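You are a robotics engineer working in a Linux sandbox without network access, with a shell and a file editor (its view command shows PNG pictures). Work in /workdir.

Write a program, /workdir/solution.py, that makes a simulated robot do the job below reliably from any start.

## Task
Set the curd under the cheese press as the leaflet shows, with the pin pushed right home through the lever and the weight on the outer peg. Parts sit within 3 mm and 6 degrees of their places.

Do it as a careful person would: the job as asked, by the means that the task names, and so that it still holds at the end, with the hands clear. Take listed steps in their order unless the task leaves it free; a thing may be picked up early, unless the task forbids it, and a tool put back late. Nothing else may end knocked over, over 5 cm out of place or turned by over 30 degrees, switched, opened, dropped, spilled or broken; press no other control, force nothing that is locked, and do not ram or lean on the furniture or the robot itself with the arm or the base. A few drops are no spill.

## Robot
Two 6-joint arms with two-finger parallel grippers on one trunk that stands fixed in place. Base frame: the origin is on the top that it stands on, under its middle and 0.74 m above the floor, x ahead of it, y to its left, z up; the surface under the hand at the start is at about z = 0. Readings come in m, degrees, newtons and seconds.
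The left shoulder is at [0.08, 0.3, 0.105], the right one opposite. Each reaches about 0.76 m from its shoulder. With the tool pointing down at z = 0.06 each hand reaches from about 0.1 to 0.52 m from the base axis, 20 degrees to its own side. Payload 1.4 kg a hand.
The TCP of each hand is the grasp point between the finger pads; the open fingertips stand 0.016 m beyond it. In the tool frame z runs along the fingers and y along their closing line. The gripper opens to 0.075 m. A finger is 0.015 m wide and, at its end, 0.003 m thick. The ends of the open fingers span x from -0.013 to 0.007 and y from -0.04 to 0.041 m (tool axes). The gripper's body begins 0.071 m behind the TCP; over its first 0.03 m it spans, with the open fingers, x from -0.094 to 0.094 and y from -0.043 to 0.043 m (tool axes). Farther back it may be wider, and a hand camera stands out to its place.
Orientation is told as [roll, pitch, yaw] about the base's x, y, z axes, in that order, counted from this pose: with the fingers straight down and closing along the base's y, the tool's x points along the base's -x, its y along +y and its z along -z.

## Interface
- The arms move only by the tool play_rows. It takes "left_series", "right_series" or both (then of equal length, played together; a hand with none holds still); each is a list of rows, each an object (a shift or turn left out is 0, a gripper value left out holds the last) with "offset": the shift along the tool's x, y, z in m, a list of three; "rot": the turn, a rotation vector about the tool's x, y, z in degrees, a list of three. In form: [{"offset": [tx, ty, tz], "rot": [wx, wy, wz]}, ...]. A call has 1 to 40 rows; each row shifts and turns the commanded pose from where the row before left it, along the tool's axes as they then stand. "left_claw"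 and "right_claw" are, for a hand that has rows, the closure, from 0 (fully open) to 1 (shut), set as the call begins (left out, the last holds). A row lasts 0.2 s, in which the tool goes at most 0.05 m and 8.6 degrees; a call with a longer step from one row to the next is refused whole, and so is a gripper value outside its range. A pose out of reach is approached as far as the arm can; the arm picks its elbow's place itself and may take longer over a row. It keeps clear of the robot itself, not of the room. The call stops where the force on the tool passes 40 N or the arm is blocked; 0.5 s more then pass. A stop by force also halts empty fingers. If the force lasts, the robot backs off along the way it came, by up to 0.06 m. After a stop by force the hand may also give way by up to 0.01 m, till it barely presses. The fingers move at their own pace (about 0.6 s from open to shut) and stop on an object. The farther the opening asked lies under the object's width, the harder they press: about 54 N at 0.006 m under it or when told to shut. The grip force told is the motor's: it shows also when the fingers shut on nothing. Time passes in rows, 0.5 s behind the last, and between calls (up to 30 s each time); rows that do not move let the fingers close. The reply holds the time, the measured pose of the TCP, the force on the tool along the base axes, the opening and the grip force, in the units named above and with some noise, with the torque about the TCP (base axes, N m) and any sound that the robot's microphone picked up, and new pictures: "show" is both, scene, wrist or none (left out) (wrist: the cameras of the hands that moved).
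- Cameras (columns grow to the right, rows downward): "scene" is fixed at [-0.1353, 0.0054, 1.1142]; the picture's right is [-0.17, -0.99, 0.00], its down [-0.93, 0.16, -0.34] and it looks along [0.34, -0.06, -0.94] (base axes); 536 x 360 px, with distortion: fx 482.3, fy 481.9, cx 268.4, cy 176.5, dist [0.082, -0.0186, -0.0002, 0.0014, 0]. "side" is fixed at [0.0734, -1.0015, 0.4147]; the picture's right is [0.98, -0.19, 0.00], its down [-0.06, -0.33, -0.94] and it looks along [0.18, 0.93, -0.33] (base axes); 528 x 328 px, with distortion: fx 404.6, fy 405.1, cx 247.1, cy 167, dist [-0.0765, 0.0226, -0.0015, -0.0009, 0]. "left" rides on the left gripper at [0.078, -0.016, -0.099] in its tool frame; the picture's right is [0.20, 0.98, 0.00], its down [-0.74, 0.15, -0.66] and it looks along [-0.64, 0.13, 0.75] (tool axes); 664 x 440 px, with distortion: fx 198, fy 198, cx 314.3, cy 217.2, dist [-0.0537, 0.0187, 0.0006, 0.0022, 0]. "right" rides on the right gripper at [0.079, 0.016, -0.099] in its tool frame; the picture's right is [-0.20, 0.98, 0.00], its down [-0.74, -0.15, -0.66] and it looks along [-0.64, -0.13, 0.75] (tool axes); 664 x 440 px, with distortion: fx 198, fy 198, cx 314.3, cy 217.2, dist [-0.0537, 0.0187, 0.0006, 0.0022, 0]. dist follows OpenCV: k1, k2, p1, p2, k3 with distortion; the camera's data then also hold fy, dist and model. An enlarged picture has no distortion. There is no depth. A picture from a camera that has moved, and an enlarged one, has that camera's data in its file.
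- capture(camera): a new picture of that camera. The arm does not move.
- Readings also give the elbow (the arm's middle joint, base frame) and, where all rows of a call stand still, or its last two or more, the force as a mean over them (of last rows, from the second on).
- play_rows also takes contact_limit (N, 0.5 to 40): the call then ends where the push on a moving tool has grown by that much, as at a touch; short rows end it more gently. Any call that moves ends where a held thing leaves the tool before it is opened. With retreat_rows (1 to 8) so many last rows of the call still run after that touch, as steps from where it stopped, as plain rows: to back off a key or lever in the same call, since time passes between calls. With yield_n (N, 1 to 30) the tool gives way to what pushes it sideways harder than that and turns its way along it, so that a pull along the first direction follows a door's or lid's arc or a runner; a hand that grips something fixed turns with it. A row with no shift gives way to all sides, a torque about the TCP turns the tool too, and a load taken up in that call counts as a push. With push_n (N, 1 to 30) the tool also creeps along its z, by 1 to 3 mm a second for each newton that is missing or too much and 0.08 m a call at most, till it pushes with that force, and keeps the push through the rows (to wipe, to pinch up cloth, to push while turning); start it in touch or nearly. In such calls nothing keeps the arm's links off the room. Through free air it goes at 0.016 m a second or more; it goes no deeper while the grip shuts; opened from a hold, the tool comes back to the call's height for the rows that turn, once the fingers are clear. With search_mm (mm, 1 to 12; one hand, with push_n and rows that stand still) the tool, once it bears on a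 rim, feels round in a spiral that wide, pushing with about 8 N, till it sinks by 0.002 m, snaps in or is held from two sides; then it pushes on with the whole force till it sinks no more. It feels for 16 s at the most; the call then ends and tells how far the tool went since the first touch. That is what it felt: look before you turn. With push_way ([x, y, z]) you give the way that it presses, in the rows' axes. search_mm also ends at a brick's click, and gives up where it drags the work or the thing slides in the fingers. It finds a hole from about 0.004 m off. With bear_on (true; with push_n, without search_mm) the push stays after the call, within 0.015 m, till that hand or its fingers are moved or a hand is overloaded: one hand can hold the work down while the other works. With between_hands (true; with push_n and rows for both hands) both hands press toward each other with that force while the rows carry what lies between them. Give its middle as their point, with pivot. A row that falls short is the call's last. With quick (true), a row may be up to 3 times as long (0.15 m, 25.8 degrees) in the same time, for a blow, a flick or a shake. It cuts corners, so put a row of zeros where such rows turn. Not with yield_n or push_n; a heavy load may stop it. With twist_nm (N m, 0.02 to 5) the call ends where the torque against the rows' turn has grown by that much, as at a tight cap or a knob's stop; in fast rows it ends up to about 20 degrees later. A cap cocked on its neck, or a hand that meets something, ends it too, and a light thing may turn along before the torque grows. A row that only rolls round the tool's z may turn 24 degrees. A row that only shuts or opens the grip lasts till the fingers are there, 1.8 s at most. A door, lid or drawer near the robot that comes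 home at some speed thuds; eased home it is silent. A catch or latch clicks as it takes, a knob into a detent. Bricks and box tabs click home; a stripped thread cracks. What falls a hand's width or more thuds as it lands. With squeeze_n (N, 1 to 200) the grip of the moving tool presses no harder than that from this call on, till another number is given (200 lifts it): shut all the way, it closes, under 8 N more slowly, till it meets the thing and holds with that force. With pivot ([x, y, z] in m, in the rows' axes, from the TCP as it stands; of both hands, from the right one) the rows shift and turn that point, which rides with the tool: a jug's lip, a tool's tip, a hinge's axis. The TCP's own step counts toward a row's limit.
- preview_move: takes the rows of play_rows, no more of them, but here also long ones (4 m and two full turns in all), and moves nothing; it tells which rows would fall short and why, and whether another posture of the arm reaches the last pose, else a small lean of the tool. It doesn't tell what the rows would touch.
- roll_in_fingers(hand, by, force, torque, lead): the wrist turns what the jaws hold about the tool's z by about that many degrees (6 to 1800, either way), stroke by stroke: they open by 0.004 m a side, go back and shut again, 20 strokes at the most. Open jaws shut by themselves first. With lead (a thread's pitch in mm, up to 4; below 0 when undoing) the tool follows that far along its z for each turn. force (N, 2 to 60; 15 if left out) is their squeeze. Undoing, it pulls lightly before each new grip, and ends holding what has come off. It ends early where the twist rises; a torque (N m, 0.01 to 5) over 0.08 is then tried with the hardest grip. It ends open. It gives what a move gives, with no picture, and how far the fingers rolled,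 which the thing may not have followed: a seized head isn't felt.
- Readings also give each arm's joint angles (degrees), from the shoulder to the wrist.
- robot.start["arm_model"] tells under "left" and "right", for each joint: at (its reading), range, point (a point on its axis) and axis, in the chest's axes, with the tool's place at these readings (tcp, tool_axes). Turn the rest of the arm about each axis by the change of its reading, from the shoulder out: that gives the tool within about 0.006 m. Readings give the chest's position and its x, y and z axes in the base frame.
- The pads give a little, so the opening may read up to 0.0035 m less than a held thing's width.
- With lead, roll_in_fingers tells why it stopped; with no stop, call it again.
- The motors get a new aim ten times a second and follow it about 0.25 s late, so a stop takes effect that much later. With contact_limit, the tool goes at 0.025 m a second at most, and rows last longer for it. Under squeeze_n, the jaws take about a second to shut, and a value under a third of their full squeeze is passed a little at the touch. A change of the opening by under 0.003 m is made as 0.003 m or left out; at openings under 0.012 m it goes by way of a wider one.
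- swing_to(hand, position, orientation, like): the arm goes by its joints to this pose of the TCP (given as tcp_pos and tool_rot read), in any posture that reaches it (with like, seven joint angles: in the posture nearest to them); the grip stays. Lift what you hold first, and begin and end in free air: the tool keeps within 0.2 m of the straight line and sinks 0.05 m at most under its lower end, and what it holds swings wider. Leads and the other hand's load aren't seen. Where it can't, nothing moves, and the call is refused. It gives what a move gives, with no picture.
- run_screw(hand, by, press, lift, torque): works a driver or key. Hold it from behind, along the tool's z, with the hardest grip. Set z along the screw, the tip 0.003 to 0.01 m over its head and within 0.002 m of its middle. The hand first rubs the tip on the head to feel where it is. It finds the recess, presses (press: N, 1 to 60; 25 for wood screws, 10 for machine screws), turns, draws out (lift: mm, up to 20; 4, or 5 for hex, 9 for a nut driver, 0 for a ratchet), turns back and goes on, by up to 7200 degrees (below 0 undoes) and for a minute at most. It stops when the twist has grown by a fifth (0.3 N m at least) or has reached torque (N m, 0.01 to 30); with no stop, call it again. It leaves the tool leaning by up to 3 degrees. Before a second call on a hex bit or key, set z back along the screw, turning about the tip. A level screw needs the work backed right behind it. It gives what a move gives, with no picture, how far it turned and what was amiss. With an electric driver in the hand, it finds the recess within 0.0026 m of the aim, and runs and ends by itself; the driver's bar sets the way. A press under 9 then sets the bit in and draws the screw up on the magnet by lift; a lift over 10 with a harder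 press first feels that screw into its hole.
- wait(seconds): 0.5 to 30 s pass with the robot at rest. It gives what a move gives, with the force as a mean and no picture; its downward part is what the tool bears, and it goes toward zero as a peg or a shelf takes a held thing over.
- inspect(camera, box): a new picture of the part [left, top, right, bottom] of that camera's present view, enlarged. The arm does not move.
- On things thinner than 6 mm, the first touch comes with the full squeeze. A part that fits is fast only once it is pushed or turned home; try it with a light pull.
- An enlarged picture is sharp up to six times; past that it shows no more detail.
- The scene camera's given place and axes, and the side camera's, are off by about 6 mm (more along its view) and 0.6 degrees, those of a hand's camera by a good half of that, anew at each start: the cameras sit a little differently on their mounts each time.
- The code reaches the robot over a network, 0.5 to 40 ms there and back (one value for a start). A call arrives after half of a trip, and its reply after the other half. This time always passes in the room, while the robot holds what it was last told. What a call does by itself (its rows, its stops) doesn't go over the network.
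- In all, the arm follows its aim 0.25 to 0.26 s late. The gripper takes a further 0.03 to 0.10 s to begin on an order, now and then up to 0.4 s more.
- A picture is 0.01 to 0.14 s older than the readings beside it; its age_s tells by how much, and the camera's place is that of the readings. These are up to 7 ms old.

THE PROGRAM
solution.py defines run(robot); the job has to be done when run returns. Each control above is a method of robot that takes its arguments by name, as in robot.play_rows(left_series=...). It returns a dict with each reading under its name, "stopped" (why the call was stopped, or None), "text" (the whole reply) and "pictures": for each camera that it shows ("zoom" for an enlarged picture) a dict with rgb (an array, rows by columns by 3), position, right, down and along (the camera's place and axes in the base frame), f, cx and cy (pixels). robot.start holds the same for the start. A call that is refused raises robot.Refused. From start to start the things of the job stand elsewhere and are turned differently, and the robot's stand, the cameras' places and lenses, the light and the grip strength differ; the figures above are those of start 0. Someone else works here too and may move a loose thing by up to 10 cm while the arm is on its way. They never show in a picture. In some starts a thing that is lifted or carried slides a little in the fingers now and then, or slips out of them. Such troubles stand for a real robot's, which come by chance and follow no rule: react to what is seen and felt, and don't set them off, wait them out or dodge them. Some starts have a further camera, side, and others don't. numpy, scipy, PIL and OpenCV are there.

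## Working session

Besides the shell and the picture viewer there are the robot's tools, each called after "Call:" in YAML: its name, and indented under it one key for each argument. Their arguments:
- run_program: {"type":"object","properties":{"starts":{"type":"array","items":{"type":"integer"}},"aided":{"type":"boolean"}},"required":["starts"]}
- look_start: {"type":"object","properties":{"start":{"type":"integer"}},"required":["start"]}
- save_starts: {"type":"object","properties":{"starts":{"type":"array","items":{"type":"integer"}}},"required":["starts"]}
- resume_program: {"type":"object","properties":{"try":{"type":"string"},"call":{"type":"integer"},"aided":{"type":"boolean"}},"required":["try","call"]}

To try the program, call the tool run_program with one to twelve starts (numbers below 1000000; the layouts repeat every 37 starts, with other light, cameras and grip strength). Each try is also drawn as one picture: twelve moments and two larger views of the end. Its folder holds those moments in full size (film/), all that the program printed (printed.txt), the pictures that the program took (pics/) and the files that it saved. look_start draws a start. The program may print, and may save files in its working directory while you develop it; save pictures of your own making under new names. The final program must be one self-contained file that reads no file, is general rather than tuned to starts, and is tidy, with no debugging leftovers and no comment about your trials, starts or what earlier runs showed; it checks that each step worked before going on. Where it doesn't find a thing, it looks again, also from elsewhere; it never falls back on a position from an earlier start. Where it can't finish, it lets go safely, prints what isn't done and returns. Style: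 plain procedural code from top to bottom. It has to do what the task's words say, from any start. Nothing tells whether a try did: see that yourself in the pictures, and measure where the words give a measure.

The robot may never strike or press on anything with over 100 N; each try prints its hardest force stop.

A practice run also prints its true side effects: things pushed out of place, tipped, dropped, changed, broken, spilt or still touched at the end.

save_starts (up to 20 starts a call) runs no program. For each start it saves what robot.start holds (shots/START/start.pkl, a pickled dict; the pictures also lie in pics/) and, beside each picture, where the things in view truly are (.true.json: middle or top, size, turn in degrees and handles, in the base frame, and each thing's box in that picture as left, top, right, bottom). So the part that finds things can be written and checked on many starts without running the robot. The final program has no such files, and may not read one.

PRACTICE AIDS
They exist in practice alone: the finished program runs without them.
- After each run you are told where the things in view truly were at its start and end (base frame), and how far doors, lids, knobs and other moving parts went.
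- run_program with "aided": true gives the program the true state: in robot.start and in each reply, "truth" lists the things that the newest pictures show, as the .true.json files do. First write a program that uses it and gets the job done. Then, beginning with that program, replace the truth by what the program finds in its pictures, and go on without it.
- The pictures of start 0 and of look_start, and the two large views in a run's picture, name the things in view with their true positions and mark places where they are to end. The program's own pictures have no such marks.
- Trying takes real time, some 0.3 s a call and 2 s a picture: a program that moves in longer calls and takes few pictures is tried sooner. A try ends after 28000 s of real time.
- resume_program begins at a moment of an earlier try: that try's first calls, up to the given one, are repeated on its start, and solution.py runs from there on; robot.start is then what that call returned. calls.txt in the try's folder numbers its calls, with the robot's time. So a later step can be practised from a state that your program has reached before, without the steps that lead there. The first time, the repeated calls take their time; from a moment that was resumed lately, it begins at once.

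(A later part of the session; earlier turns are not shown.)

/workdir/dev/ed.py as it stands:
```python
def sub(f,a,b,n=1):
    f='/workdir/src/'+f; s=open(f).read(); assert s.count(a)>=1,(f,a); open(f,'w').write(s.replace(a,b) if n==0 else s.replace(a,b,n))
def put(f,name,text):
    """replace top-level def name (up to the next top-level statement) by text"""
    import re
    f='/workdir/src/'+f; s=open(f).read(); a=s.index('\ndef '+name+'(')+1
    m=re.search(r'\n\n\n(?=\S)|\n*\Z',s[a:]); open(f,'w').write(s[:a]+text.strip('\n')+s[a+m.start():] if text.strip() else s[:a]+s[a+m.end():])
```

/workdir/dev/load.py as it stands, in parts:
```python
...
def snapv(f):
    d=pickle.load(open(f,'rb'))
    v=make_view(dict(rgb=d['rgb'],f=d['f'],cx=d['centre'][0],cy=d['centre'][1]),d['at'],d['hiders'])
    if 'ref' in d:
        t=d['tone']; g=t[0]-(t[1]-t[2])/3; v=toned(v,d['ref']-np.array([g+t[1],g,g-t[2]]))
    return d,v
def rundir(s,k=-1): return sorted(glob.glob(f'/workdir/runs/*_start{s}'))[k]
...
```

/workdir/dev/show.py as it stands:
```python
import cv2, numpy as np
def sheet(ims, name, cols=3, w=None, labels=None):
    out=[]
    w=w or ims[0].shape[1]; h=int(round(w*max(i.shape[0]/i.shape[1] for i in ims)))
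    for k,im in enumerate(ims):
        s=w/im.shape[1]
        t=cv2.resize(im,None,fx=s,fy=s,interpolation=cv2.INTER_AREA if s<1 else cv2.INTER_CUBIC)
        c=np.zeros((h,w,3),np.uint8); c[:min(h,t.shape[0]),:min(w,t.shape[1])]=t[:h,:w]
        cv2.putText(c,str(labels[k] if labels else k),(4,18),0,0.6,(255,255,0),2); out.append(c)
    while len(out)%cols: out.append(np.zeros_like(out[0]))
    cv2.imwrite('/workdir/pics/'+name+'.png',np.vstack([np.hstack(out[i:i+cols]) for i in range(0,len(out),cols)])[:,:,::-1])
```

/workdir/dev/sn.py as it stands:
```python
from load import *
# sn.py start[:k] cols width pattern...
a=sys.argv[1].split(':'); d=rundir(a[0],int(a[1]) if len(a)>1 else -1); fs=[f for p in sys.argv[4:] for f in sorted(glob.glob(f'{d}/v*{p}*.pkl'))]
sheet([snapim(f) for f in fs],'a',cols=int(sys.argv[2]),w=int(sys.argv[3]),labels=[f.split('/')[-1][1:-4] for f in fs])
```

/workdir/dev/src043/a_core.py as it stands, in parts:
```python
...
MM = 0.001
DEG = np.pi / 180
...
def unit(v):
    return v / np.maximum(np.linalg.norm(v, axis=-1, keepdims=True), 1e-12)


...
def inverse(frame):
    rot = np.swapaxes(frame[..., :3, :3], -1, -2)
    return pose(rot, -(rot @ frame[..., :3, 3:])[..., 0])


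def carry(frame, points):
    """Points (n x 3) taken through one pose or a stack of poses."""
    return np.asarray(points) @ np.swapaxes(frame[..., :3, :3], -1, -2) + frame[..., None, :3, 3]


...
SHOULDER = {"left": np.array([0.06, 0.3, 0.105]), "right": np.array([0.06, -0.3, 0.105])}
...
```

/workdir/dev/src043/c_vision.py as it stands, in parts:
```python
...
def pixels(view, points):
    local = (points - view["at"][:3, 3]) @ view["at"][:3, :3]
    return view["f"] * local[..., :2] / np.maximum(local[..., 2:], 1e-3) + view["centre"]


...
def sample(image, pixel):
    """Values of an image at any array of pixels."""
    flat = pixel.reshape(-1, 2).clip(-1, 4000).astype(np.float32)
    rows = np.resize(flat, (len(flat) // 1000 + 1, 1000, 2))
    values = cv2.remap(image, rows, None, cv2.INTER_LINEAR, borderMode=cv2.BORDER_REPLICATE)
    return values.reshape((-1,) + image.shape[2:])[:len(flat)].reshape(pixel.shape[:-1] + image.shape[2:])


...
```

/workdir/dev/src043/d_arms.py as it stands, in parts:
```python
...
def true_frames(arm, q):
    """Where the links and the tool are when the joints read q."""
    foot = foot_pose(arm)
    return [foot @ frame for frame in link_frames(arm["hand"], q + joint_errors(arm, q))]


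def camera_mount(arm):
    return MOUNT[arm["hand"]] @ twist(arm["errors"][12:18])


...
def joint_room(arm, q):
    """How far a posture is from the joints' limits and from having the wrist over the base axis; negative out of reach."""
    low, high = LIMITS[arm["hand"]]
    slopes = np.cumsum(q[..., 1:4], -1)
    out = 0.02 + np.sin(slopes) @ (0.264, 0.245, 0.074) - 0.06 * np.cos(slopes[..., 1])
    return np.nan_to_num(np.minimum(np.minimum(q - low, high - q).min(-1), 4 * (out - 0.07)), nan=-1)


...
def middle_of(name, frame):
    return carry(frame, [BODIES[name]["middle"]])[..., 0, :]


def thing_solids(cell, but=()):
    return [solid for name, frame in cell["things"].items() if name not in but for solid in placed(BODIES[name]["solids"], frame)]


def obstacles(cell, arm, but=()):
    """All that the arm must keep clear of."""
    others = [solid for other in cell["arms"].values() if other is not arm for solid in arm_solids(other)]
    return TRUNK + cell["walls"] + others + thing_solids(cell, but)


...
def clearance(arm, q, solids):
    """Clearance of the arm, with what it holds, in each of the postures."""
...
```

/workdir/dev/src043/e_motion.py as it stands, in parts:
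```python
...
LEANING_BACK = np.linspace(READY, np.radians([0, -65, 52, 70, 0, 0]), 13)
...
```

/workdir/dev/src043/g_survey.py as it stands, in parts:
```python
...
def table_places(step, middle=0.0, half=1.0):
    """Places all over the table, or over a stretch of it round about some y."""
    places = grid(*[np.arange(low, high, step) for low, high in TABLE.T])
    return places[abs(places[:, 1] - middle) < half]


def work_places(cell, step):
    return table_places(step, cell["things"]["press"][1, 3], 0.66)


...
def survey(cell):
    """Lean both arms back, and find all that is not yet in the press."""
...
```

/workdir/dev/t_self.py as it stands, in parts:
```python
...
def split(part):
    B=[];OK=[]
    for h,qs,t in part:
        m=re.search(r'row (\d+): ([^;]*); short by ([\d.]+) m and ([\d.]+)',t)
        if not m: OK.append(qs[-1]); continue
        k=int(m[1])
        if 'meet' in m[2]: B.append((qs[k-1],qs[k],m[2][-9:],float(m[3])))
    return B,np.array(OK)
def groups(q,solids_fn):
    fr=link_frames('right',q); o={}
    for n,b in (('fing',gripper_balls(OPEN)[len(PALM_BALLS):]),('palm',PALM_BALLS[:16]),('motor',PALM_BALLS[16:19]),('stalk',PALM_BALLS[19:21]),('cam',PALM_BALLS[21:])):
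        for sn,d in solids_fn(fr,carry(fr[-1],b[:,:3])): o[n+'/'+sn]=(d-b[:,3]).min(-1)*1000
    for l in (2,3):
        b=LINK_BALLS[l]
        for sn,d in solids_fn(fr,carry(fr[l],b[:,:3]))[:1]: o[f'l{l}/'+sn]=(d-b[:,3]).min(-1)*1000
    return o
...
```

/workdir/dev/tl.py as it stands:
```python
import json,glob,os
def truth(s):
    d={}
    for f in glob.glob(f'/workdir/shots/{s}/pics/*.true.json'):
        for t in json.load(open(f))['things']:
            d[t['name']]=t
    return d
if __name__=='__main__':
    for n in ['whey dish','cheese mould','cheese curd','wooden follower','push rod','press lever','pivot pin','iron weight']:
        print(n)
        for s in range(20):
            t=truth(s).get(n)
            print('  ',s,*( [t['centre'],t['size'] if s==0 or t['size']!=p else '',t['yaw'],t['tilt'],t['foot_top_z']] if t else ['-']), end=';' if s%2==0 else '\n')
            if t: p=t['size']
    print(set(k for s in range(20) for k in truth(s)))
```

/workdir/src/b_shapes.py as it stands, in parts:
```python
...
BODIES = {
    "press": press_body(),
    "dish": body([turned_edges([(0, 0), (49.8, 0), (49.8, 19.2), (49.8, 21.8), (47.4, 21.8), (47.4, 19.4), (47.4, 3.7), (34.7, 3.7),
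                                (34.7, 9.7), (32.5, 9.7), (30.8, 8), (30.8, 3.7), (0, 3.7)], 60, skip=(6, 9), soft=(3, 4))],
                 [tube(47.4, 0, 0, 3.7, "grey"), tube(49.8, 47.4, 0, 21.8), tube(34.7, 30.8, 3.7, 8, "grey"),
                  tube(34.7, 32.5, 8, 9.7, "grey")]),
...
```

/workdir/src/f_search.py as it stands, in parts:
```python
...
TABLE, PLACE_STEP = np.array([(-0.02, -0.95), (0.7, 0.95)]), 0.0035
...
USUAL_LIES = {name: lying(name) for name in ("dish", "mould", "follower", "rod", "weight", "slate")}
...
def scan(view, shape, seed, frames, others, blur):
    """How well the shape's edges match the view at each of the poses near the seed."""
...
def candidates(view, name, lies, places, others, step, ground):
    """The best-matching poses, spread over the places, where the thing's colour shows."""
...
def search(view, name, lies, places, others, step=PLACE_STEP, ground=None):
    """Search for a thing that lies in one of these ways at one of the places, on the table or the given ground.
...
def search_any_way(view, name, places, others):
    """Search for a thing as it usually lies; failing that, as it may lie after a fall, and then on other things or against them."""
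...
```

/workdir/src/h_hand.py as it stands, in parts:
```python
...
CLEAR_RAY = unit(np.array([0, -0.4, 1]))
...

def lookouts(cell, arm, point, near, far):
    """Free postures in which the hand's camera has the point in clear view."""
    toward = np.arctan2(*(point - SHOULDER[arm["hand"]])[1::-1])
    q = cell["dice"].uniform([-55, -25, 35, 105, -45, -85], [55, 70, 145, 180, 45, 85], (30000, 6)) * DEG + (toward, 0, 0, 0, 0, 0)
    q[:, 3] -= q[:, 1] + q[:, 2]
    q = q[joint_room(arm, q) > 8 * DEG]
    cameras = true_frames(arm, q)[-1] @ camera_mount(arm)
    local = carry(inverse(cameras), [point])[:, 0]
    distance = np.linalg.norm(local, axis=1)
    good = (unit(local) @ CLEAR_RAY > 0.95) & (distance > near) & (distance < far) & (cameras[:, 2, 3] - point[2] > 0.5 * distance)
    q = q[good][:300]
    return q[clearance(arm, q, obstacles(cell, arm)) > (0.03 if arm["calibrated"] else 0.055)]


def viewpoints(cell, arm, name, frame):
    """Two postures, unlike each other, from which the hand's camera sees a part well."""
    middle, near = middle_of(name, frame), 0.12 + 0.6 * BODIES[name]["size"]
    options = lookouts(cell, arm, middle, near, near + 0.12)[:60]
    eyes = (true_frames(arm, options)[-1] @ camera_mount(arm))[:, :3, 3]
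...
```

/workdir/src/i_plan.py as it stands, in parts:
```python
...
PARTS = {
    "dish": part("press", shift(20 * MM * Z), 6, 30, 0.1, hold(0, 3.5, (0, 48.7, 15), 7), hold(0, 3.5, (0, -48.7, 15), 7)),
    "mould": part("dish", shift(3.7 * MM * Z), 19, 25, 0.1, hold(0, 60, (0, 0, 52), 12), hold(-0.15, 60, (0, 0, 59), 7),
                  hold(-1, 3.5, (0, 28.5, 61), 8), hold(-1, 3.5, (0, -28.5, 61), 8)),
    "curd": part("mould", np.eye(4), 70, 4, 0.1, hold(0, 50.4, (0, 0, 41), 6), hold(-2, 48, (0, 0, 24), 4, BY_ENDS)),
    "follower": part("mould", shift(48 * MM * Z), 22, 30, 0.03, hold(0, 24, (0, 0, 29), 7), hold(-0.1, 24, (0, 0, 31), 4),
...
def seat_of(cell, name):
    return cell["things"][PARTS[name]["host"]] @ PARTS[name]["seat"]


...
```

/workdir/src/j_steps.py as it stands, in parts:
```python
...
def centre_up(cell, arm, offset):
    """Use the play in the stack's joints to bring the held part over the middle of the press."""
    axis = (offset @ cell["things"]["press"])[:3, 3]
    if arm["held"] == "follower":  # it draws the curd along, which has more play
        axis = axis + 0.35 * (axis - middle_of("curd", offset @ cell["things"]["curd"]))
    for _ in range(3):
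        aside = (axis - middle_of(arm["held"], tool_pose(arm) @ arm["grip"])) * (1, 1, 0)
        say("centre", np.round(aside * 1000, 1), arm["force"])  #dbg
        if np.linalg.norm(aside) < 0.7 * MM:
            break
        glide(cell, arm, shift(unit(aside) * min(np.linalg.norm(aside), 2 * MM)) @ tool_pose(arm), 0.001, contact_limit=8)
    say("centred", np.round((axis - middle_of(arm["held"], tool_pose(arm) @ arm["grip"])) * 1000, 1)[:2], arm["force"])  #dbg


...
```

```bash
cd /workdir/dev; export OMP_NUM_THREADS=1 OPENBLAS_NUM_THREADS=1; python sn.py 149 3 500 v042 v043 v044 v045 v046 v050; cat ed.py load.py
```

```text
def sub(f,a,b,n=1):
    f='/workdir/src/'+f; s=open(f).read(); assert s.count(a)>=1,(f,a); open(f,'w').write(s.replace(a,b) if n==0 else s.replace(a,b,n))
def put(f,name,text):
    """replace top-level def name (up to the next top-level statement) by text"""
    import re
    f='/workdir/src/'+f; s=open(f).read(); a=s.index('\ndef '+name+'(')+1
    m=re.search(r'\n\n\n(?=\S)|\n*\Z',s[a:]); open(f,'w').write(s[:a]+text.strip('\n')+s[a+m.start():] if text.strip() else s[:a]+s[a+m.end():])
import glob, pickle, sys, time
for _f in sorted(glob.glob('/workdir/src/[a-y]_*.py')): exec(compile(open(_f).read(), _f, 'exec'))
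say=print
from show import sheet
from tl import truth
np.set_printoptions(precision=2,suppress=True,linewidth=170)
def draw(v, shape, frame, others=[], scale=1, img=None, col=(0,255,0)):
    im = cv2.resize(v['rgb'], None, fx=scale, fy=scale, interpolation=cv2.INTER_CUBIC) if img is None else img
    _, u, n, w = outline(v, shape, frame, others)
    for a, b, s in zip(u, n, w):
        p = (a + 0.5) * scale - 0.5; t = np.array([b[1], -b[0]]) * 1.5
        cv2.line(im, tuple(np.round((p - t) * 8).astype(int)), tuple(np.round((p + t) * 8).astype(int)), col if s==1 else (0, 200, 255), 1, cv2.LINE_AA, 3)
    return im
def mask(v, solids, img=None):
    H,W=v['rgb'].shape[:2]; u=grid(np.arange(H),np.arange(W))[:,::-1]; r=rays_through(v,u); e=v['at'][:3,3]
    d=np.array([ray_depth(s,e,r) for s in solids]); m=np.where(np.isfinite(d.min(0)),d.argmin(0)+1,0).reshape(H,W)
    im=(v['rgb'] if img is None else img).copy(); b=(m!=np.roll(m,1,0))|(m!=np.roll(m,1,1)); im[b]=(0,255,0); return im
def start(s): return pickle.load(open(f'/workdir/shots/{s}/start.pkl','rb'))
def snapv(f):
    d=pickle.load(open(f,'rb'))
    v=make_view(dict(rgb=d['rgb'],f=d['f'],cx=d['centre'][0],cy=d['centre'][1]),d['at'],d['hiders'])
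    if 'ref' in d:
        t=d['tone']; g=t[0]-(t[1]-t[2])/3; v=toned(v,d['ref']-np.array([g+t[1],g,g-t[2]]))
    return d,v
def rundir(s,k=-1): return sorted(glob.glob(f'/workdir/runs/*_start{s}'))[k]
def snapim(f,scale=1):
    d,v=snapv(f); img=cv2.resize(v['rgb'],None,fx=scale,fy=scale,interpolation=cv2.INTER_CUBIC)
    for n,T in d['things'].items():
        if T is not None and n==d.get('name',n): draw(v,BODIES[n],T,thing_solids(d,[n]),scale=scale,img=img)
    return imgTraceback (most recent call last):
  File "/workdir/dev/sn.py", line 4, in <module>
    sheet([snapim(f) for f in fs],'a',cols=int(sys.argv[2]),w=int(sys.argv[3]),labels=[f.split('/')[-1][1:-4] for f in fs])
    ~~~~~^^^^^^^^^^^^^^^^^^^^^^^^^^^^^^^^^^^^^^^^^^^^^^^^^^^^^^^^^^^^^^^^^^^^^^^^^^^^^^^^^^^^^^^^^^^^^^^^^^^^^^^^^^^^^^^^^^
  File "/workdir/dev/show.py", line 4, in sheet
    w=w or ims[0].shape[1]; h=int(round(w*max(i.shape[0]/i.shape[1] for i in ims)))
                                          ~~~^^^^^^^^^^^^^^^^^^^^^^^^^^^^^^^^^^^^
ValueError: max() iterable argument is empty
```

View /workdir/pics/a.png

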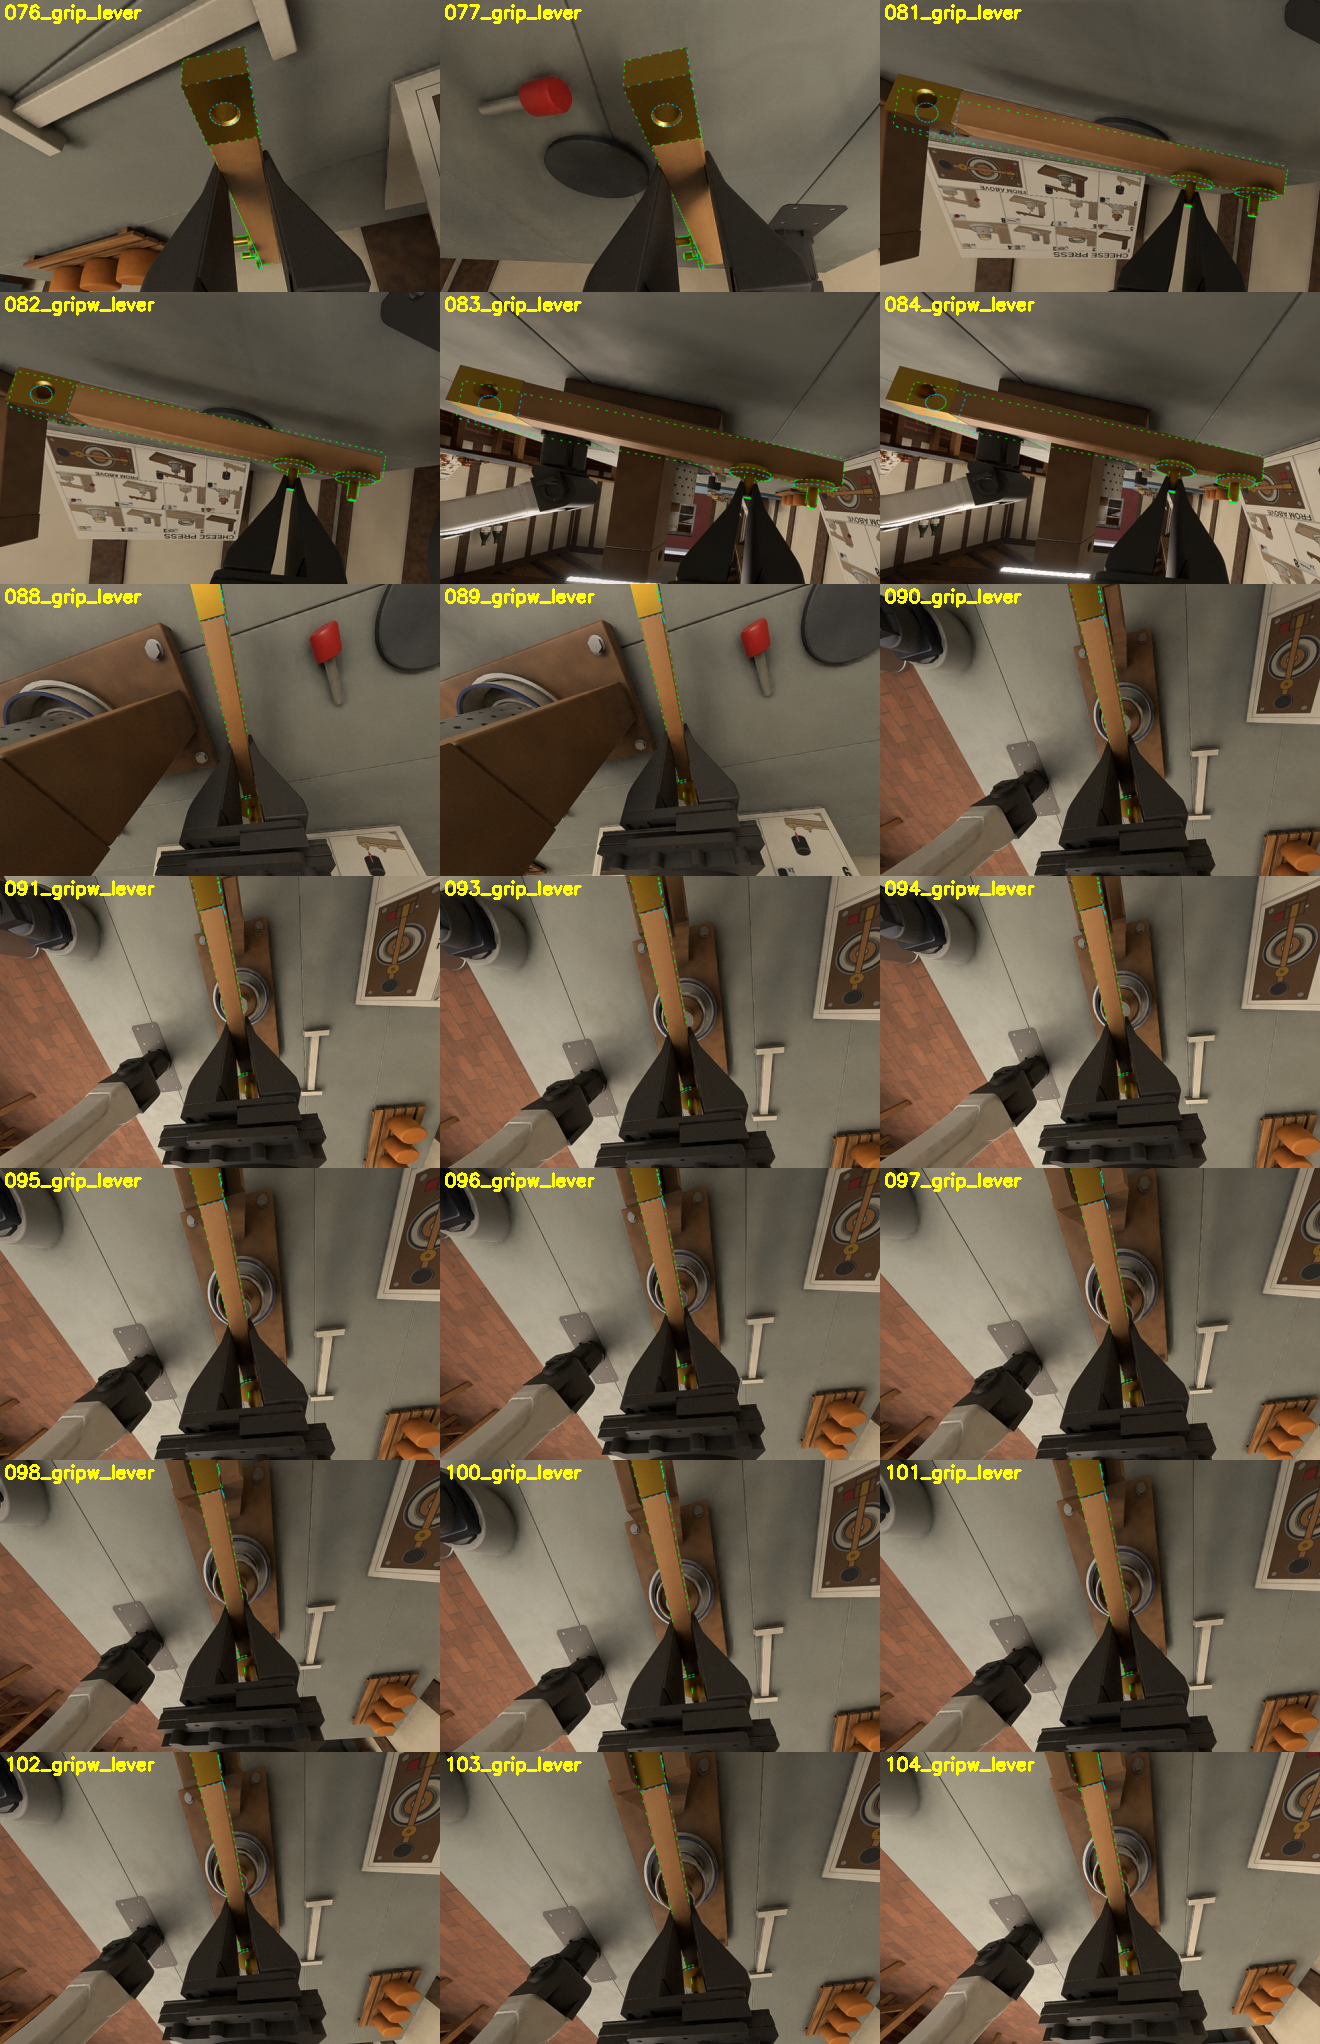

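```bash
cd /workdir/dev; export OMP_NUM_THREADS=1 OPENBLAS_NUM_THREADS=1; cat sn.py; python sn.py 149 3 450 "*042*" "*044*" "*045*" "*046*" "*050*" "*051*" && echo ok
```

```text
from load import *
# sn.py start[:k] cols width pattern...
a=sys.argv[1].split(':'); d=rundir(a[0],int(a[1]) if len(a)>1 else -1); fs=[f for p in sys.argv[4:] for f in sorted(glob.glob(f'{d}/v*{p}*.pkl'))]
sheet([snapim(f) for f in fs],'a',cols=int(sys.argv[2]),w=int(sys.argv[3]),labels=[f.split('/')[-1][1:-4] for f in fs])
ok
```

View /workdir/pics/a.png

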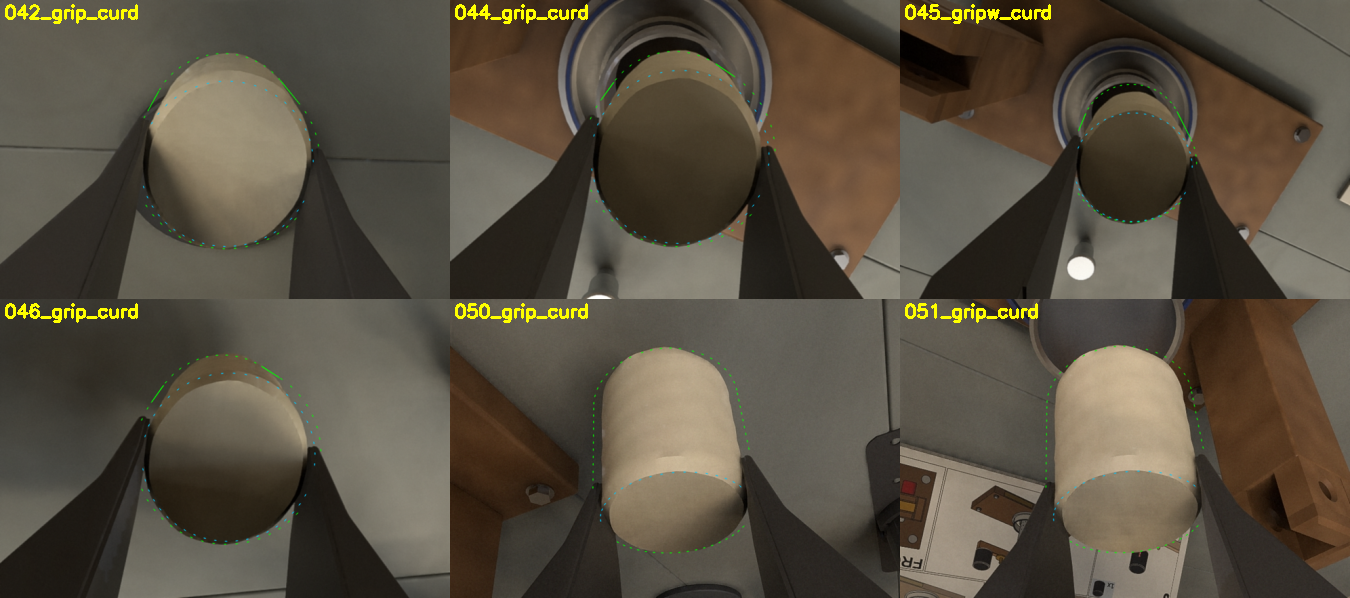

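```bash
cd /workdir/dev; export OMP_NUM_THREADS=1 OPENBLAS_NUM_THREADS=1; ls /workdir/runs/051_start170/cp*; cat > t_view.py <<'E'
from load import *
import sys
say=lambda *a:None
for f in sys.argv[1:]:
    cell=pickle.load(open(f,'rb'))
    for name in PARTS:
        cell['things'][name]=seat_of(cell,name)
        out=[]
        for arm in cell['arms'].values():
            for a in cell['arms'].values(): a.update(q=LEANING_BACK[-1],held=None)
            fr=cell['things'][name]; near=0.12+0.6*BODIES[name]['size']
            out.append([len(lookouts(cell,arm,middle_of(name,fr),near,near+0.12)) for _ in range(3)])
        print(f.split('/')[-2],np.round(cell['things']['press'][:2,3]*1000),name,out)
E
python t_view.py $(for s in 170 149 164 161 152 178; do ls /workdir/runs/051_start$s/cp*dish.pkl | head -1; done)
```

```text
/workdir/runs/051_start170/cp056_dish.pkl
/workdir/runs/051_start170/cp096_mould.pkl
/workdir/runs/051_start170/cp131_curd.pkl
/workdir/runs/051_start170/cp173_follower.pkl
/workdir/runs/051_start170/cp211_rod.pkl
/workdir/runs/051_start170/cp245_pin.pkl
/workdir/runs/051_start170/cp269_lever.pkl
/workdir/runs/051_start170/cp303_lever.pkl
/workdir/runs/051_start170/cp349_lever.pkl
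/workdir/runs/051_start170/cp381_lever.pkl
/workdir/runs/051_start170/cp451_pin.pkl
/workdir/runs/051_start170/cp501_weight.pkl
051_start170 [300. 317.] dish [[27, 43, 43], [17, 14, 16]]
051_start170 [300. 317.] mould [[32, 25, 33], [15, 21, 13]]
051_start170 [300. 317.] curd [[25, 24, 30], [11, 5, 13]]
051_start170 [300. 317.] follower [[33, 33, 29], [7, 8, 9]]
051_start170 [300. 317.] rod [[20, 21, 25], [5, 17, 7]]
051_start170 [300. 317.] lever [[2, 0, 2], [15, 21, 14]]
051_start170 [300. 317.] pin [[19, 13, 17], [0, 0, 0]]
051_start170 [300. 317.] weight [[13, 5, 10], [22, 28, 24]]
051_start149 [299.  14.] dish [[33, 48, 43], [116, 103, 81]]
051_start149 [299.  14.] mould [[54, 52, 40], [98, 95, 83]]
051_start149 [299.  14.] curd [[30, 41, 32], [71, 64, 86]]
051_start149 [299.  14.] follower [[63, 61, 53], [106, 94, 90]]
051_start149 [299.  14.] rod [[53, 59, 65], [85, 71, 92]]
051_start149 [299.  14.] lever [[92, 77, 88], [79, 77, 97]]
051_start149 [299.  14.] pin [[42, 66, 48], [53, 50, 51]]
051_start149 [299.  14.] weight [[34, 43, 37], [33, 39, 26]]
051_start164 [300.  65.] dish [[24, 39, 34], [109, 105, 92]]
051_start164 [300.  65.] mould [[43, 37, 40], [97, 110, 110]]
051_start164 [300.  65.] curd [[47, 25, 25], [83, 73, 75]]
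051_start164 [300.  65.] follower [[38, 47, 54], [94, 86, 102]]
051_start164 [300.  65.] rod [[52, 52, 56], [86, 73, 81]]
051_start164 [300.  65.] lever [[49, 59, 59], [82, 97, 83]]
051_start164 [300.  65.] pin [[33, 30, 22], [41, 41, 44]]
051_start164 [300.  65.] weight [[41, 49, 56], [55, 39, 59]]
051_start161 [301.  15.] dish [[41, 48, 45], [107, 100, 88]]
051_start161 [301.  15.] mould [[44, 47, 63], [84, 98, 91]]
051_start161 [301.  15.] curd [[39, 37, 23], [74, 82, 71]]
051_start161 [301.  15.] follower [[50, 40, 56], [91, 84, 92]]
051_start161 [301.  15.] rod [[67, 59, 76], [78, 75, 70]]
051_start161 [301.  15.] lever [[81, 91, 101], [66, 88, 72]]
051_start161 [301.  15.] pin [[59, 54, 65], [36, 49, 53]]
051_start161 [301.  15.] weight [[41, 47, 40], [37, 29, 35]]
051_start152 [299. -85.] dish [[31, 28, 33], [96, 114, 104]]
051_start152 [299. -85.] mould [[22, 30, 40], [120, 108, 106]]
051_start152 [299. -85.] curd [[18, 20, 16], [68, 76, 85]]
051_start152 [299. -85.] follower [[37, 38, 43], [115, 90, 92]]
051_start152 [299. -85.] rod [[50, 52, 52], [80, 79, 93]]
051_start152 [299. -85.] lever [[78, 82, 82], [37, 28, 30]]
051_start152 [299. -85.] pin [[56, 74, 75], [68, 47, 74]]
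051_start152 [299. -85.] weight [[15, 20, 16], [17, 11, 7]]
051_start178 [300.  15.] dish [[42, 45, 42], [94, 95, 80]]
051_start178 [300.  15.] mould [[49, 44, 59], [81, 101, 90]]
051_start178 [300.  15.] curd [[36, 37, 23], [74, 75, 64]]
051_start178 [300.  15.] follower [[56, 42, 59], [90, 87, 95]]
051_start178 [300.  15.] rod [[63, 58, 73], [79, 76, 74]]
051_start178 [300.  15.] lever [[83, 98, 103], [66, 86, 74]]
051_start178 [300.  15.] pin [[68, 57, 64], [37, 44, 48]]
051_start178 [300.  15.] weight [[41, 45, 35], [39, 31, 37]]
```

```bash
cd /workdir/dev; export OMP_NUM_THREADS=1 OPENBLAS_NUM_THREADS=1; cp -r ../src src051; python - <<'E'
from ed import *
put('h_hand.py','lookouts','''
def lookouts(cell, arm, point, near, far):
    """Free postures in which the hand's camera has the point in clear view; where these are few, also poorer ones."""
    toward = np.arctan2(*(point - SHOULDER[arm["hand"]])[1::-1])
    q = cell["dice"].uniform([-55, -25, 35, 105, -45, -85], [55, 70, 145, 180, 45, 85], (30000, 6)) * DEG + (toward, 0, 0, 0, 0, 0)
    q[:, 3] -= q[:, 1] + q[:, 2]
    q = q[joint_room(arm, q) > 8 * DEG]
    cameras = true_frames(arm, q)[-1] @ camera_mount(arm)
    local = carry(inverse(cameras), [point])[:, 0]
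    distance = np.linalg.norm(local, axis=1)
    aimed, steep = unit(local) @ CLEAR_RAY, (cameras[:, 2, 3] - point[2]) / distance
    for slack in (0, 0.04, 0.08, 0.12):
        options = q[(aimed > 0.95 - slack) & (distance > near) & (distance < far + slack) & (steep > 0.5 - 2 * slack)][:300]
        options = options[clearance(arm, options, obstacles(cell, arm)) > (0.03 if arm["calibrated"] else 0.055)]
        if len(options) > 5:
            break
    return options
''')
sub('j_steps.py','axis = axis + 0.35 * (axis','axis = axis + 0.55 * (axis')
E
python t_view.py $(for s in 170 152; do ls /workdir/runs/051_start$s/cp*dish.pkl | head -1; done); ./lg.sh 152 "===== rod" 14 "ripening\|settle";  ./lg.sh 167 "===== rod" 14 "ripening\|settle"; grep -h "^survey" /workdir/runs/051_start1{52,67}/log.txt | cut -c1-400
```

```text
051_start170 [300. 317.] dish [[27, 43, 43], [17, 14, 16]]
051_start170 [300. 317.] mould [[32, 25, 33], [15, 21, 13]]
051_start170 [300. 317.] curd [[25, 24, 30], [11, 74, 13]]
051_start170 [300. 317.] follower [[33, 33, 29], [7, 8, 9]]
051_start170 [300. 317.] rod [[20, 21, 25], [46, 17, 7]]
051_start170 [300. 317.] lever [[7, 8, 13], [15, 21, 14]]
051_start170 [300. 317.] pin [[19, 13, 17], [39, 6, 6]]
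051_start170 [300. 317.] weight [[13, 22, 10], [22, 28, 24]]
051_start152 [299. -85.] dish [[31, 28, 33], [96, 114, 104]]
051_start152 [299. -85.] mould [[22, 30, 40], [120, 108, 106]]
051_start152 [299. -85.] curd [[18, 20, 16], [68, 76, 85]]
051_start152 [299. -85.] follower [[37, 38, 43], [115, 90, 92]]
051_start152 [299. -85.] rod [[50, 52, 52], [80, 79, 93]]
051_start152 [299. -85.] lever [[78, 82, 82], [37, 28, 30]]
051_start152 [299. -85.] pin [[56, 74, 75], [68, 47, 74]]
051_start152 [299. -85.] weight [[15, 20, 16], [17, 11, 7]]
===== rod
choose rod [5.77 5.21] 7.27 left None
plan left 5.77 15 [-24. 8. 113. 41. -8. -24.] vetoes 0
look rod 0.06 [-4.6 6.3 -0.3 0. 0.1 -0. ] [364.2 175.8 21.9] v060
 leaning rod 0.27 0.26
search near rod 0.27 v061
TROUBLE the rod is not where it was 
===== rod
 leaning rod 0.4 0.42
survey {'leaflet': 0.92, 'cheeses': 0.73, 'dish': 0.92, 'curd': 0.91, 'lever': 0.8, 'follower': 0.85, 'pin': 0.76, 'slate': 0.95, 'weight': 0.93, 'mou
 leaning rod 0.32 0.3
search near rod 0.32 v063
 leaning rod 0.29 0.34
search near rod 0.34 v064
===== rod
choose rod [5.47 5.38] 6.97 left None
plan left 5.47 15 [-82. -13. 121. 55. -2. 60.] vetoes 0
look rod 0.05 [-12.2 -8.2 0.1 -0. 0. -0. ] [139.7 50.2 79. ] v060
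 leaning rod 0.21 0.26
search near rod 0.26 v061
TROUBLE the rod is not where it was 
===== rod
survey {'leaflet': 0.91, 'cheeses': 0.75, 'dish': 0.91, 'curd': 0.94, 'lever': 0.73, 'follower': 0.86, 'pin': 0.75, 'slate': 0.94, 'weight': 0.94, 'mo
choose rod [5.52 5.83] 7.33 right None
plan right 5.83 15 [ 29. 7. 116. 24. -3. 2.] vetoes 0
look rod 0.72 [ 0.2 1.8 -7.7 -0. -0.3 0. ] [ 398.3 -103.5 20.8] v063
plan right 5.59 15 [ 30. 7. 117. 22. -3. 2.] vetoes 0
TRUE push rod [423, -186, 10] 83
survey {'leaflet': 0.92, 'cheeses': 0.73, 'dish': 0.92, 'curd': 0.91, 'lever': 0.8, 'follower': 0.85, 'pin': 0.75, 'slate': 0.95, 'weight': 0.93, 'mould': 0.85, 'pin rest': 0.74, 'rod rest': 0.77, 'lever rest': 0.3, 'rod': 0.52}
survey {'leaflet': 0.92, 'cheeses': 0.73, 'dish': 0.92, 'curd': 0.91, 'lever': 0.8, 'follower': 0.85, 'pin': 0.76, 'slate': 0.95, 'weight': 0.93, 'mould': 0.85, 'pin rest': 0.74, 'rod rest': 0.78, 'lever rest': 0.3, 'rod': 0.42}
survey {'leaflet': 0.93, 'cheeses': 0.76, 'dish': 0.91, 'curd': 0.94, 'lever': 0.72, 'follower': 0.86, 'pin': 0.74, 'slate': 0.93, 'weight': 0.94, 'mould': 0.69, 'pin rest': 0.66, 'rod rest': 0.85, 'lever rest': 0.81, 'rod': 0.53}
survey {'leaflet': 0.91, 'cheeses': 0.75, 'dish': 0.91, 'curd': 0.94, 'lever': 0.73, 'follower': 0.86, 'pin': 0.75, 'slate': 0.94, 'weight': 0.94, 'mould': 0.69, 'pin rest': 0.67, 'rod rest': 0.85, 'lever rest': 0.81, 'rod': 0.5}
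survey {'leaflet': 0.9, 'cheeses': 0.77, 'dish': 0.91, 'curd': 0.94, 'lever': 0.74, 'follower': 0.86, 'pin': 0.76, 'slate': 0.94, 'weight': 0.94, 'mould': 0.69, 'pin rest': 0.67, 'rod rest': 0.85, 'lever rest': 0.8, 'rod': 0.63}
```

```bash
cd /workdir/dev; for s in 152 167; do echo --- $s; grep -n "TRUE push rod\|TRUE rod\|=====\|TROUBLE\|search near\|look rod" /workdir/runs/051_start$s/log.txt | cut -c1-120 | head -28; done
```

```text
--- 152
5:TRUE push rod [568, -278, 22] 0
11:TRUE rod rest [255, -415, 10] 0
77:===== dish
124:===== mould
173:===== curd
223:===== follower
300:===== rod
305:look rod 0.06 [-4.6  6.3 -0.3  0.   0.1 -0. ] [364.2 175.8  21.9]
308:search near rod 0.27
310:TROUBLE the rod is not where it was 
311:===== rod
316:search near rod 0.32
319:search near rod 0.34
322:search near rod 0.37
325:search near rod 0.32
331:search near rod 0.35
335:search near rod 0.22
339:search near rod 0.31
343:search near rod 0.34
351:search near rod 0.45
362:look rod 0.71 [ 0.8  0.9  0.3 -0.2 -0.4 -0. ] [ 568.2 -280.    22.6]
372:look rod 0.73 [ 0.2 -1.3  0.2 -0.2 -0.5  0. ] [ 568.2 -281.1   22.8]
400:TRUE push rod [567, -278, 64] 1
410:TRUE push rod [303, -85, 166] 1
413:TRUE push rod [300, -86, 143] 1
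420:TRUE push rod [300, -85, 135] 1
421:TRUE push rod [301, -84, 135] 0
422:TRUE push rod [301, -84, 136] 0
--- 167
5:TRUE push rod [398, -104, 22] 0
10:TRUE rod rest [255, -265, 10] 0
98:===== dish
144:===== mould
195:===== curd
241:===== follower
293:===== rod
297:look rod 0.05 [-12.2  -8.2   0.1  -0.    0.   -0. ] [139.7  50.2  79. ]
300:search near rod 0.26
302:TROUBLE the rod is not where it was 
303:===== rod
317:look rod 0.72 [ 0.2  1.8 -7.7 -0.  -0.3  0. ] [ 398.3 -103.5   20.8]
320:TRUE push rod [423, -186, 10] 83
328:look rod 0.13 [ -3.3 -12.8  14.3   0.4  -0.1   0. ] [ 394.9 -116.5   35.1]
330:TRUE push rod [426, -197, 10] 83
335:search near rod 0.41
337:TROUBLE the rod is not where it was 
338:===== rod
356:look rod 0.63 [-2.1 -1.   0.4 -1.1 -0.3 -0.2] [ 425.6 -199.     9.9]
366:look rod 0.69 [ 0.4  0.6 -0.   0.5  0.1  0. ] [ 426.  -198.4   10.1]
383:TRUE push rod [427, -197, 10] 83
388:TRUE push rod [425, -198, 46] 83
398:TRUE push rod [303, 63, 165] 3
401:TRUE push rod [302, 66, 146] 1
408:TRUE push rod [300, 66, 134] 1
409:TRUE push rod [300, 65, 132] 1
410:TRUE push rod [301, 65, 133] 1
411:TRUE push rod [301, 66, 134] 0
```

```bash
cd /workdir/dev; export OMP_NUM_THREADS=1 OPENBLAS_NUM_THREADS=1; cat > t_rod.py <<'E'
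from load import *
import re
say=lambda *a:None
ims=[];labs=[]
for d in sorted(glob.glob('/workdir/runs/05[01]_start*')):
    log=open(d+'/log.txt').read()
    m=re.search(r'TRUE push rod \[(-?\d+), (-?\d+), (-?\d+)\] (\d+)',log)
    p=np.array([int(x) for x in m.groups()[:3]])*MM
    f=sorted(glob.glob(d+'/v*survey.pkl'))[0]
    dd,v=snapv(f); th=dd['things']
    others=thing_solids(dd,['rod'])
    places=table_places(PLACE_STEP); places=places[np.linalg.norm(places-p[:2],axis=1)<0.02]
    w,fr=search_any_way(v,'rod',places,others)
    got=middle_of('rod',th['rod']) if 'rod' in th else np.zeros(3)
    err=np.linalg.norm(got-p)*1000
    print(d[-3:],np.round(p*1000),m.group(4),'local',round(w,2),'err',round(err), np.round(got*1000))
    if err>15:
        for q in (p,got):
            u=pixels(v,q[None])[0].round().astype(int)
            im=np.pad(v['rgb'],((60,60),(60,60),(0,0)))[u[1]:u[1]+120,u[0]:u[0]+120]
            ims.append(cv2.resize(im,None,fx=2,fy=2,interpolation=cv2.INTER_CUBIC)); labs.append(d[-3:]+(' true' if q is p else ' got'))
sheet(ims,'a',cols=6,w=240,labels=labs)
E
python t_rod.py
```

```text
148 [ 137. -185.   22.] 0 local 0.6 err 1 [ 138. -186.   22.]
151 [133. -80.  22.] 0 local 0.68 err 2 [134. -82.  22.]
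154 [ 498. -229.   22.] 0 local 0.55 err 1 [ 498. -229.   22.]
157 [139. -96.  22.] 0 local 0.74 err 2 [140. -97.  22.]
160 [ 146. -223.   22.] 0 local 0.77 err 2 [ 147. -222.   22.]
163 [182.  14.  22.] 0 local 0.72 err 2 [182.  12.  23.]
166 [ 163. -471.   22.] 0 local 0.66 err 2 [ 164. -472.   22.]
169 [ 537. -211.   22.] 0 local 0.53 err 1 [ 538. -212.   22.]
172 [ 187. -472.   22.] 0 local 0.65 err 1 [ 188. -472.   22.]
175 [ 204. -217.   22.] 0 local 0.54 err 1 [ 205. -217.   22.]
177 [ 145. -542.   22.] 0 local 0.66 err 2 [ 146. -543.   22.]
179 [ 177. -575.   22.] 0 local 0.63 err 2 [ 176. -576.   22.]
149 [172.  -3.  22.] 0 local 0.67 err 2 [170.  -4.  22.]
152 [ 568. -278.   22.] 0 local 0.6 err 490 [369. 170.  22.]
155 [ 150. -243.   22.] 0 local 0.63 err 1 [ 149. -242.   22.]
158 [ 464. -233.   22.] 0 local 0.53 err 2 [ 465. -234.   22.]
161 [ 149. -181.   22.] 0 local 0.59 err 1 [ 149. -181.   22.]
164 [ 406. -371.   22.] 0 local 0.61 err 1 [ 406. -371.   22.]
167 [ 398. -104.   22.] 0 local 0.55 err 300 [152.  58.  79.]
170 [179.  59.  22.] 0 local 0.71 err 2 [178.  61.  22.]
173 [ 339. -210.   22.] 0 local 0.55 err 1 [ 339. -210.   23.]
174 [ 264. -349.   22.] 0 local 0.52 err 1 [ 264. -349.   22.]
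176 [ 172. -111.   22.] 0 local 0.53 err 2 [ 173. -112.   22.]
178 [193. -98.  22.] 0 local 0.72 err 2 [ 194. -100.   22.]
```

View /workdir/pics/a.png

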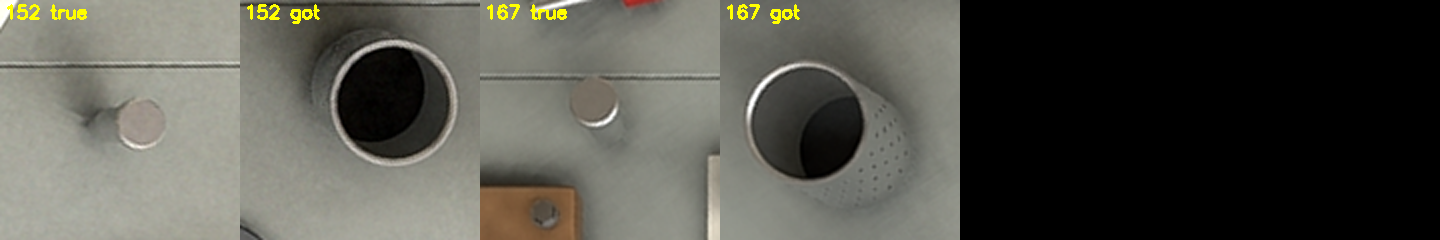

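```bash
cd /workdir/dev; export OMP_NUM_THREADS=1 OPENBLAS_NUM_THREADS=1; cat > t_rod2.py <<'E'
from load import *
import re
say=lambda *a:None
for s in (152,167,174,176):
    d=rundir(s)
    log=open(d+'/log.txt').read()
    m=re.search(r'TRUE push rod \[(-?\d+), (-?\d+), (-?\d+)\] (\d+)',log)
    p=np.array([int(x) for x in m.groups()[:3]])*MM
    dd,v=snapv(sorted(glob.glob(d+'/v*survey.pkl'))[0]); others=thing_solids(dd,['rod'])
    places=work_places(dd,PLACE_STEP)
    t=time.time()
    c=candidates(v,'rod',USUAL_LIES['rod'],places,others,PLACE_STEP,None)
    print(s,p,time.time()-t,[(np.round(f[:2,3]*1000).astype(int).tolist(),round(scan(v,BODIES['rod'],f,f[None],others,0.7*PLACE_STEP)[0],2)) for f in c])
    c=candidates(v,'rod',USUAL_LIES['rod'],places[np.linalg.norm(places-p[:2],axis=1)<0.02],others,PLACE_STEP,None)
    print('   local',[(np.round(f[:2,3]*1000).astype(int).tolist(),round(scan(v,BODIES['rod'],f,f[None],others,0.7*PLACE_STEP)[0],2)) for f in c])
    print('   key', np.round((USUAL_LIES['rod'][0]@BODIES['rod']['solids'][0]['at'])[:3,3]*1000), 'press y',dd['things']['press'][1,3], sample(v['tone'],pixels(v,np.array([[p[0],p[1],0.044],[p[0],p[1],0.007]]))))
E
python t_rod2.py
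```

```text
152 [ 0.57 -0.28  0.02] 0.8018527030944824 [([389, -257], np.float64(0.64)), ([372, 166], np.float64(0.64)), ([480, -306], np.float64(0.58)), ([228, -278], np.float64(0.36)), ([246, -303], np.float64(0.46)), ([78, 194], np.float64(0.37)), ([606, 373], np.float64(0.34)), ([414, 488], np.float64(0.34))]
   local [([564, -278], np.float64(0.45)), ([585, -271], np.float64(0.27)), ([564, -289], np.float64(0.17)), ([582, -289], np.float64(0.13))]
   key [0. 0. 8.] press y -0.08539945411725422 [[-0.04  0.02 -0.01]
 [-0.33 -0.04 -0.01]]
167 [ 0.4  -0.1   0.02] 0.7524802684783936 [([459, -128], np.float64(0.54)), ([165, 75], np.float64(0.5)), ([64, -415], np.float64(0.51)), ([88, 705], np.float64(0.32)), ([642, -173], np.float64(0.39)), ([603, 278], np.float64(0.27)), ([361, -383], np.float64(0.33)), ([232, 422], np.float64(0.25))]
   local [([400, -103], np.float64(0.49))]
   key [0. 0. 8.] press y 0.06484999909479768 [[-0.14  0.06  0.03]
 [-0.07 -0.02 -0.02]]
174 [ 0.26 -0.35  0.02] 0.7327203750610352 [([386, -324], np.float64(0.55)), ([263, -352], np.float64(0.47)), ([74, 404], np.float64(0.44)), ([193, 23], np.float64(0.52)), ([599, -296], np.float64(0.4)), ([603, 166], np.float64(0.38)), ([242, -5], np.float64(0.41)), ([431, -40], np.float64(0.3))]
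   local [([263, -352], np.float64(0.47))]
   key [0. 0. 8.] press y -0.18583291625254197 [[ 0.24 -0.   -0.05]
 [-0.39  0.1   0.08]]
176 [ 0.17 -0.11  0.02] 0.6164956092834473 [([466, -240], np.float64(0.53)), ([239, 236], np.float64(0.31)), ([172, -114], np.float64(0.51)), ([-3, -471], np.float64(-0.0)), ([484, -390], np.float64(0.38)), ([99, 359], np.float64(0.33)), ([599, 264], np.float64(0.22)), ([85, -408], np.float64(0.29))]
   local [([172, -114], np.float64(0.51))]
   key [0. 0. 8.] press y 0.014090963558993709 [[-0.02  0.02 -0.03]
 [-0.03 -0.01 -0.02]]
```

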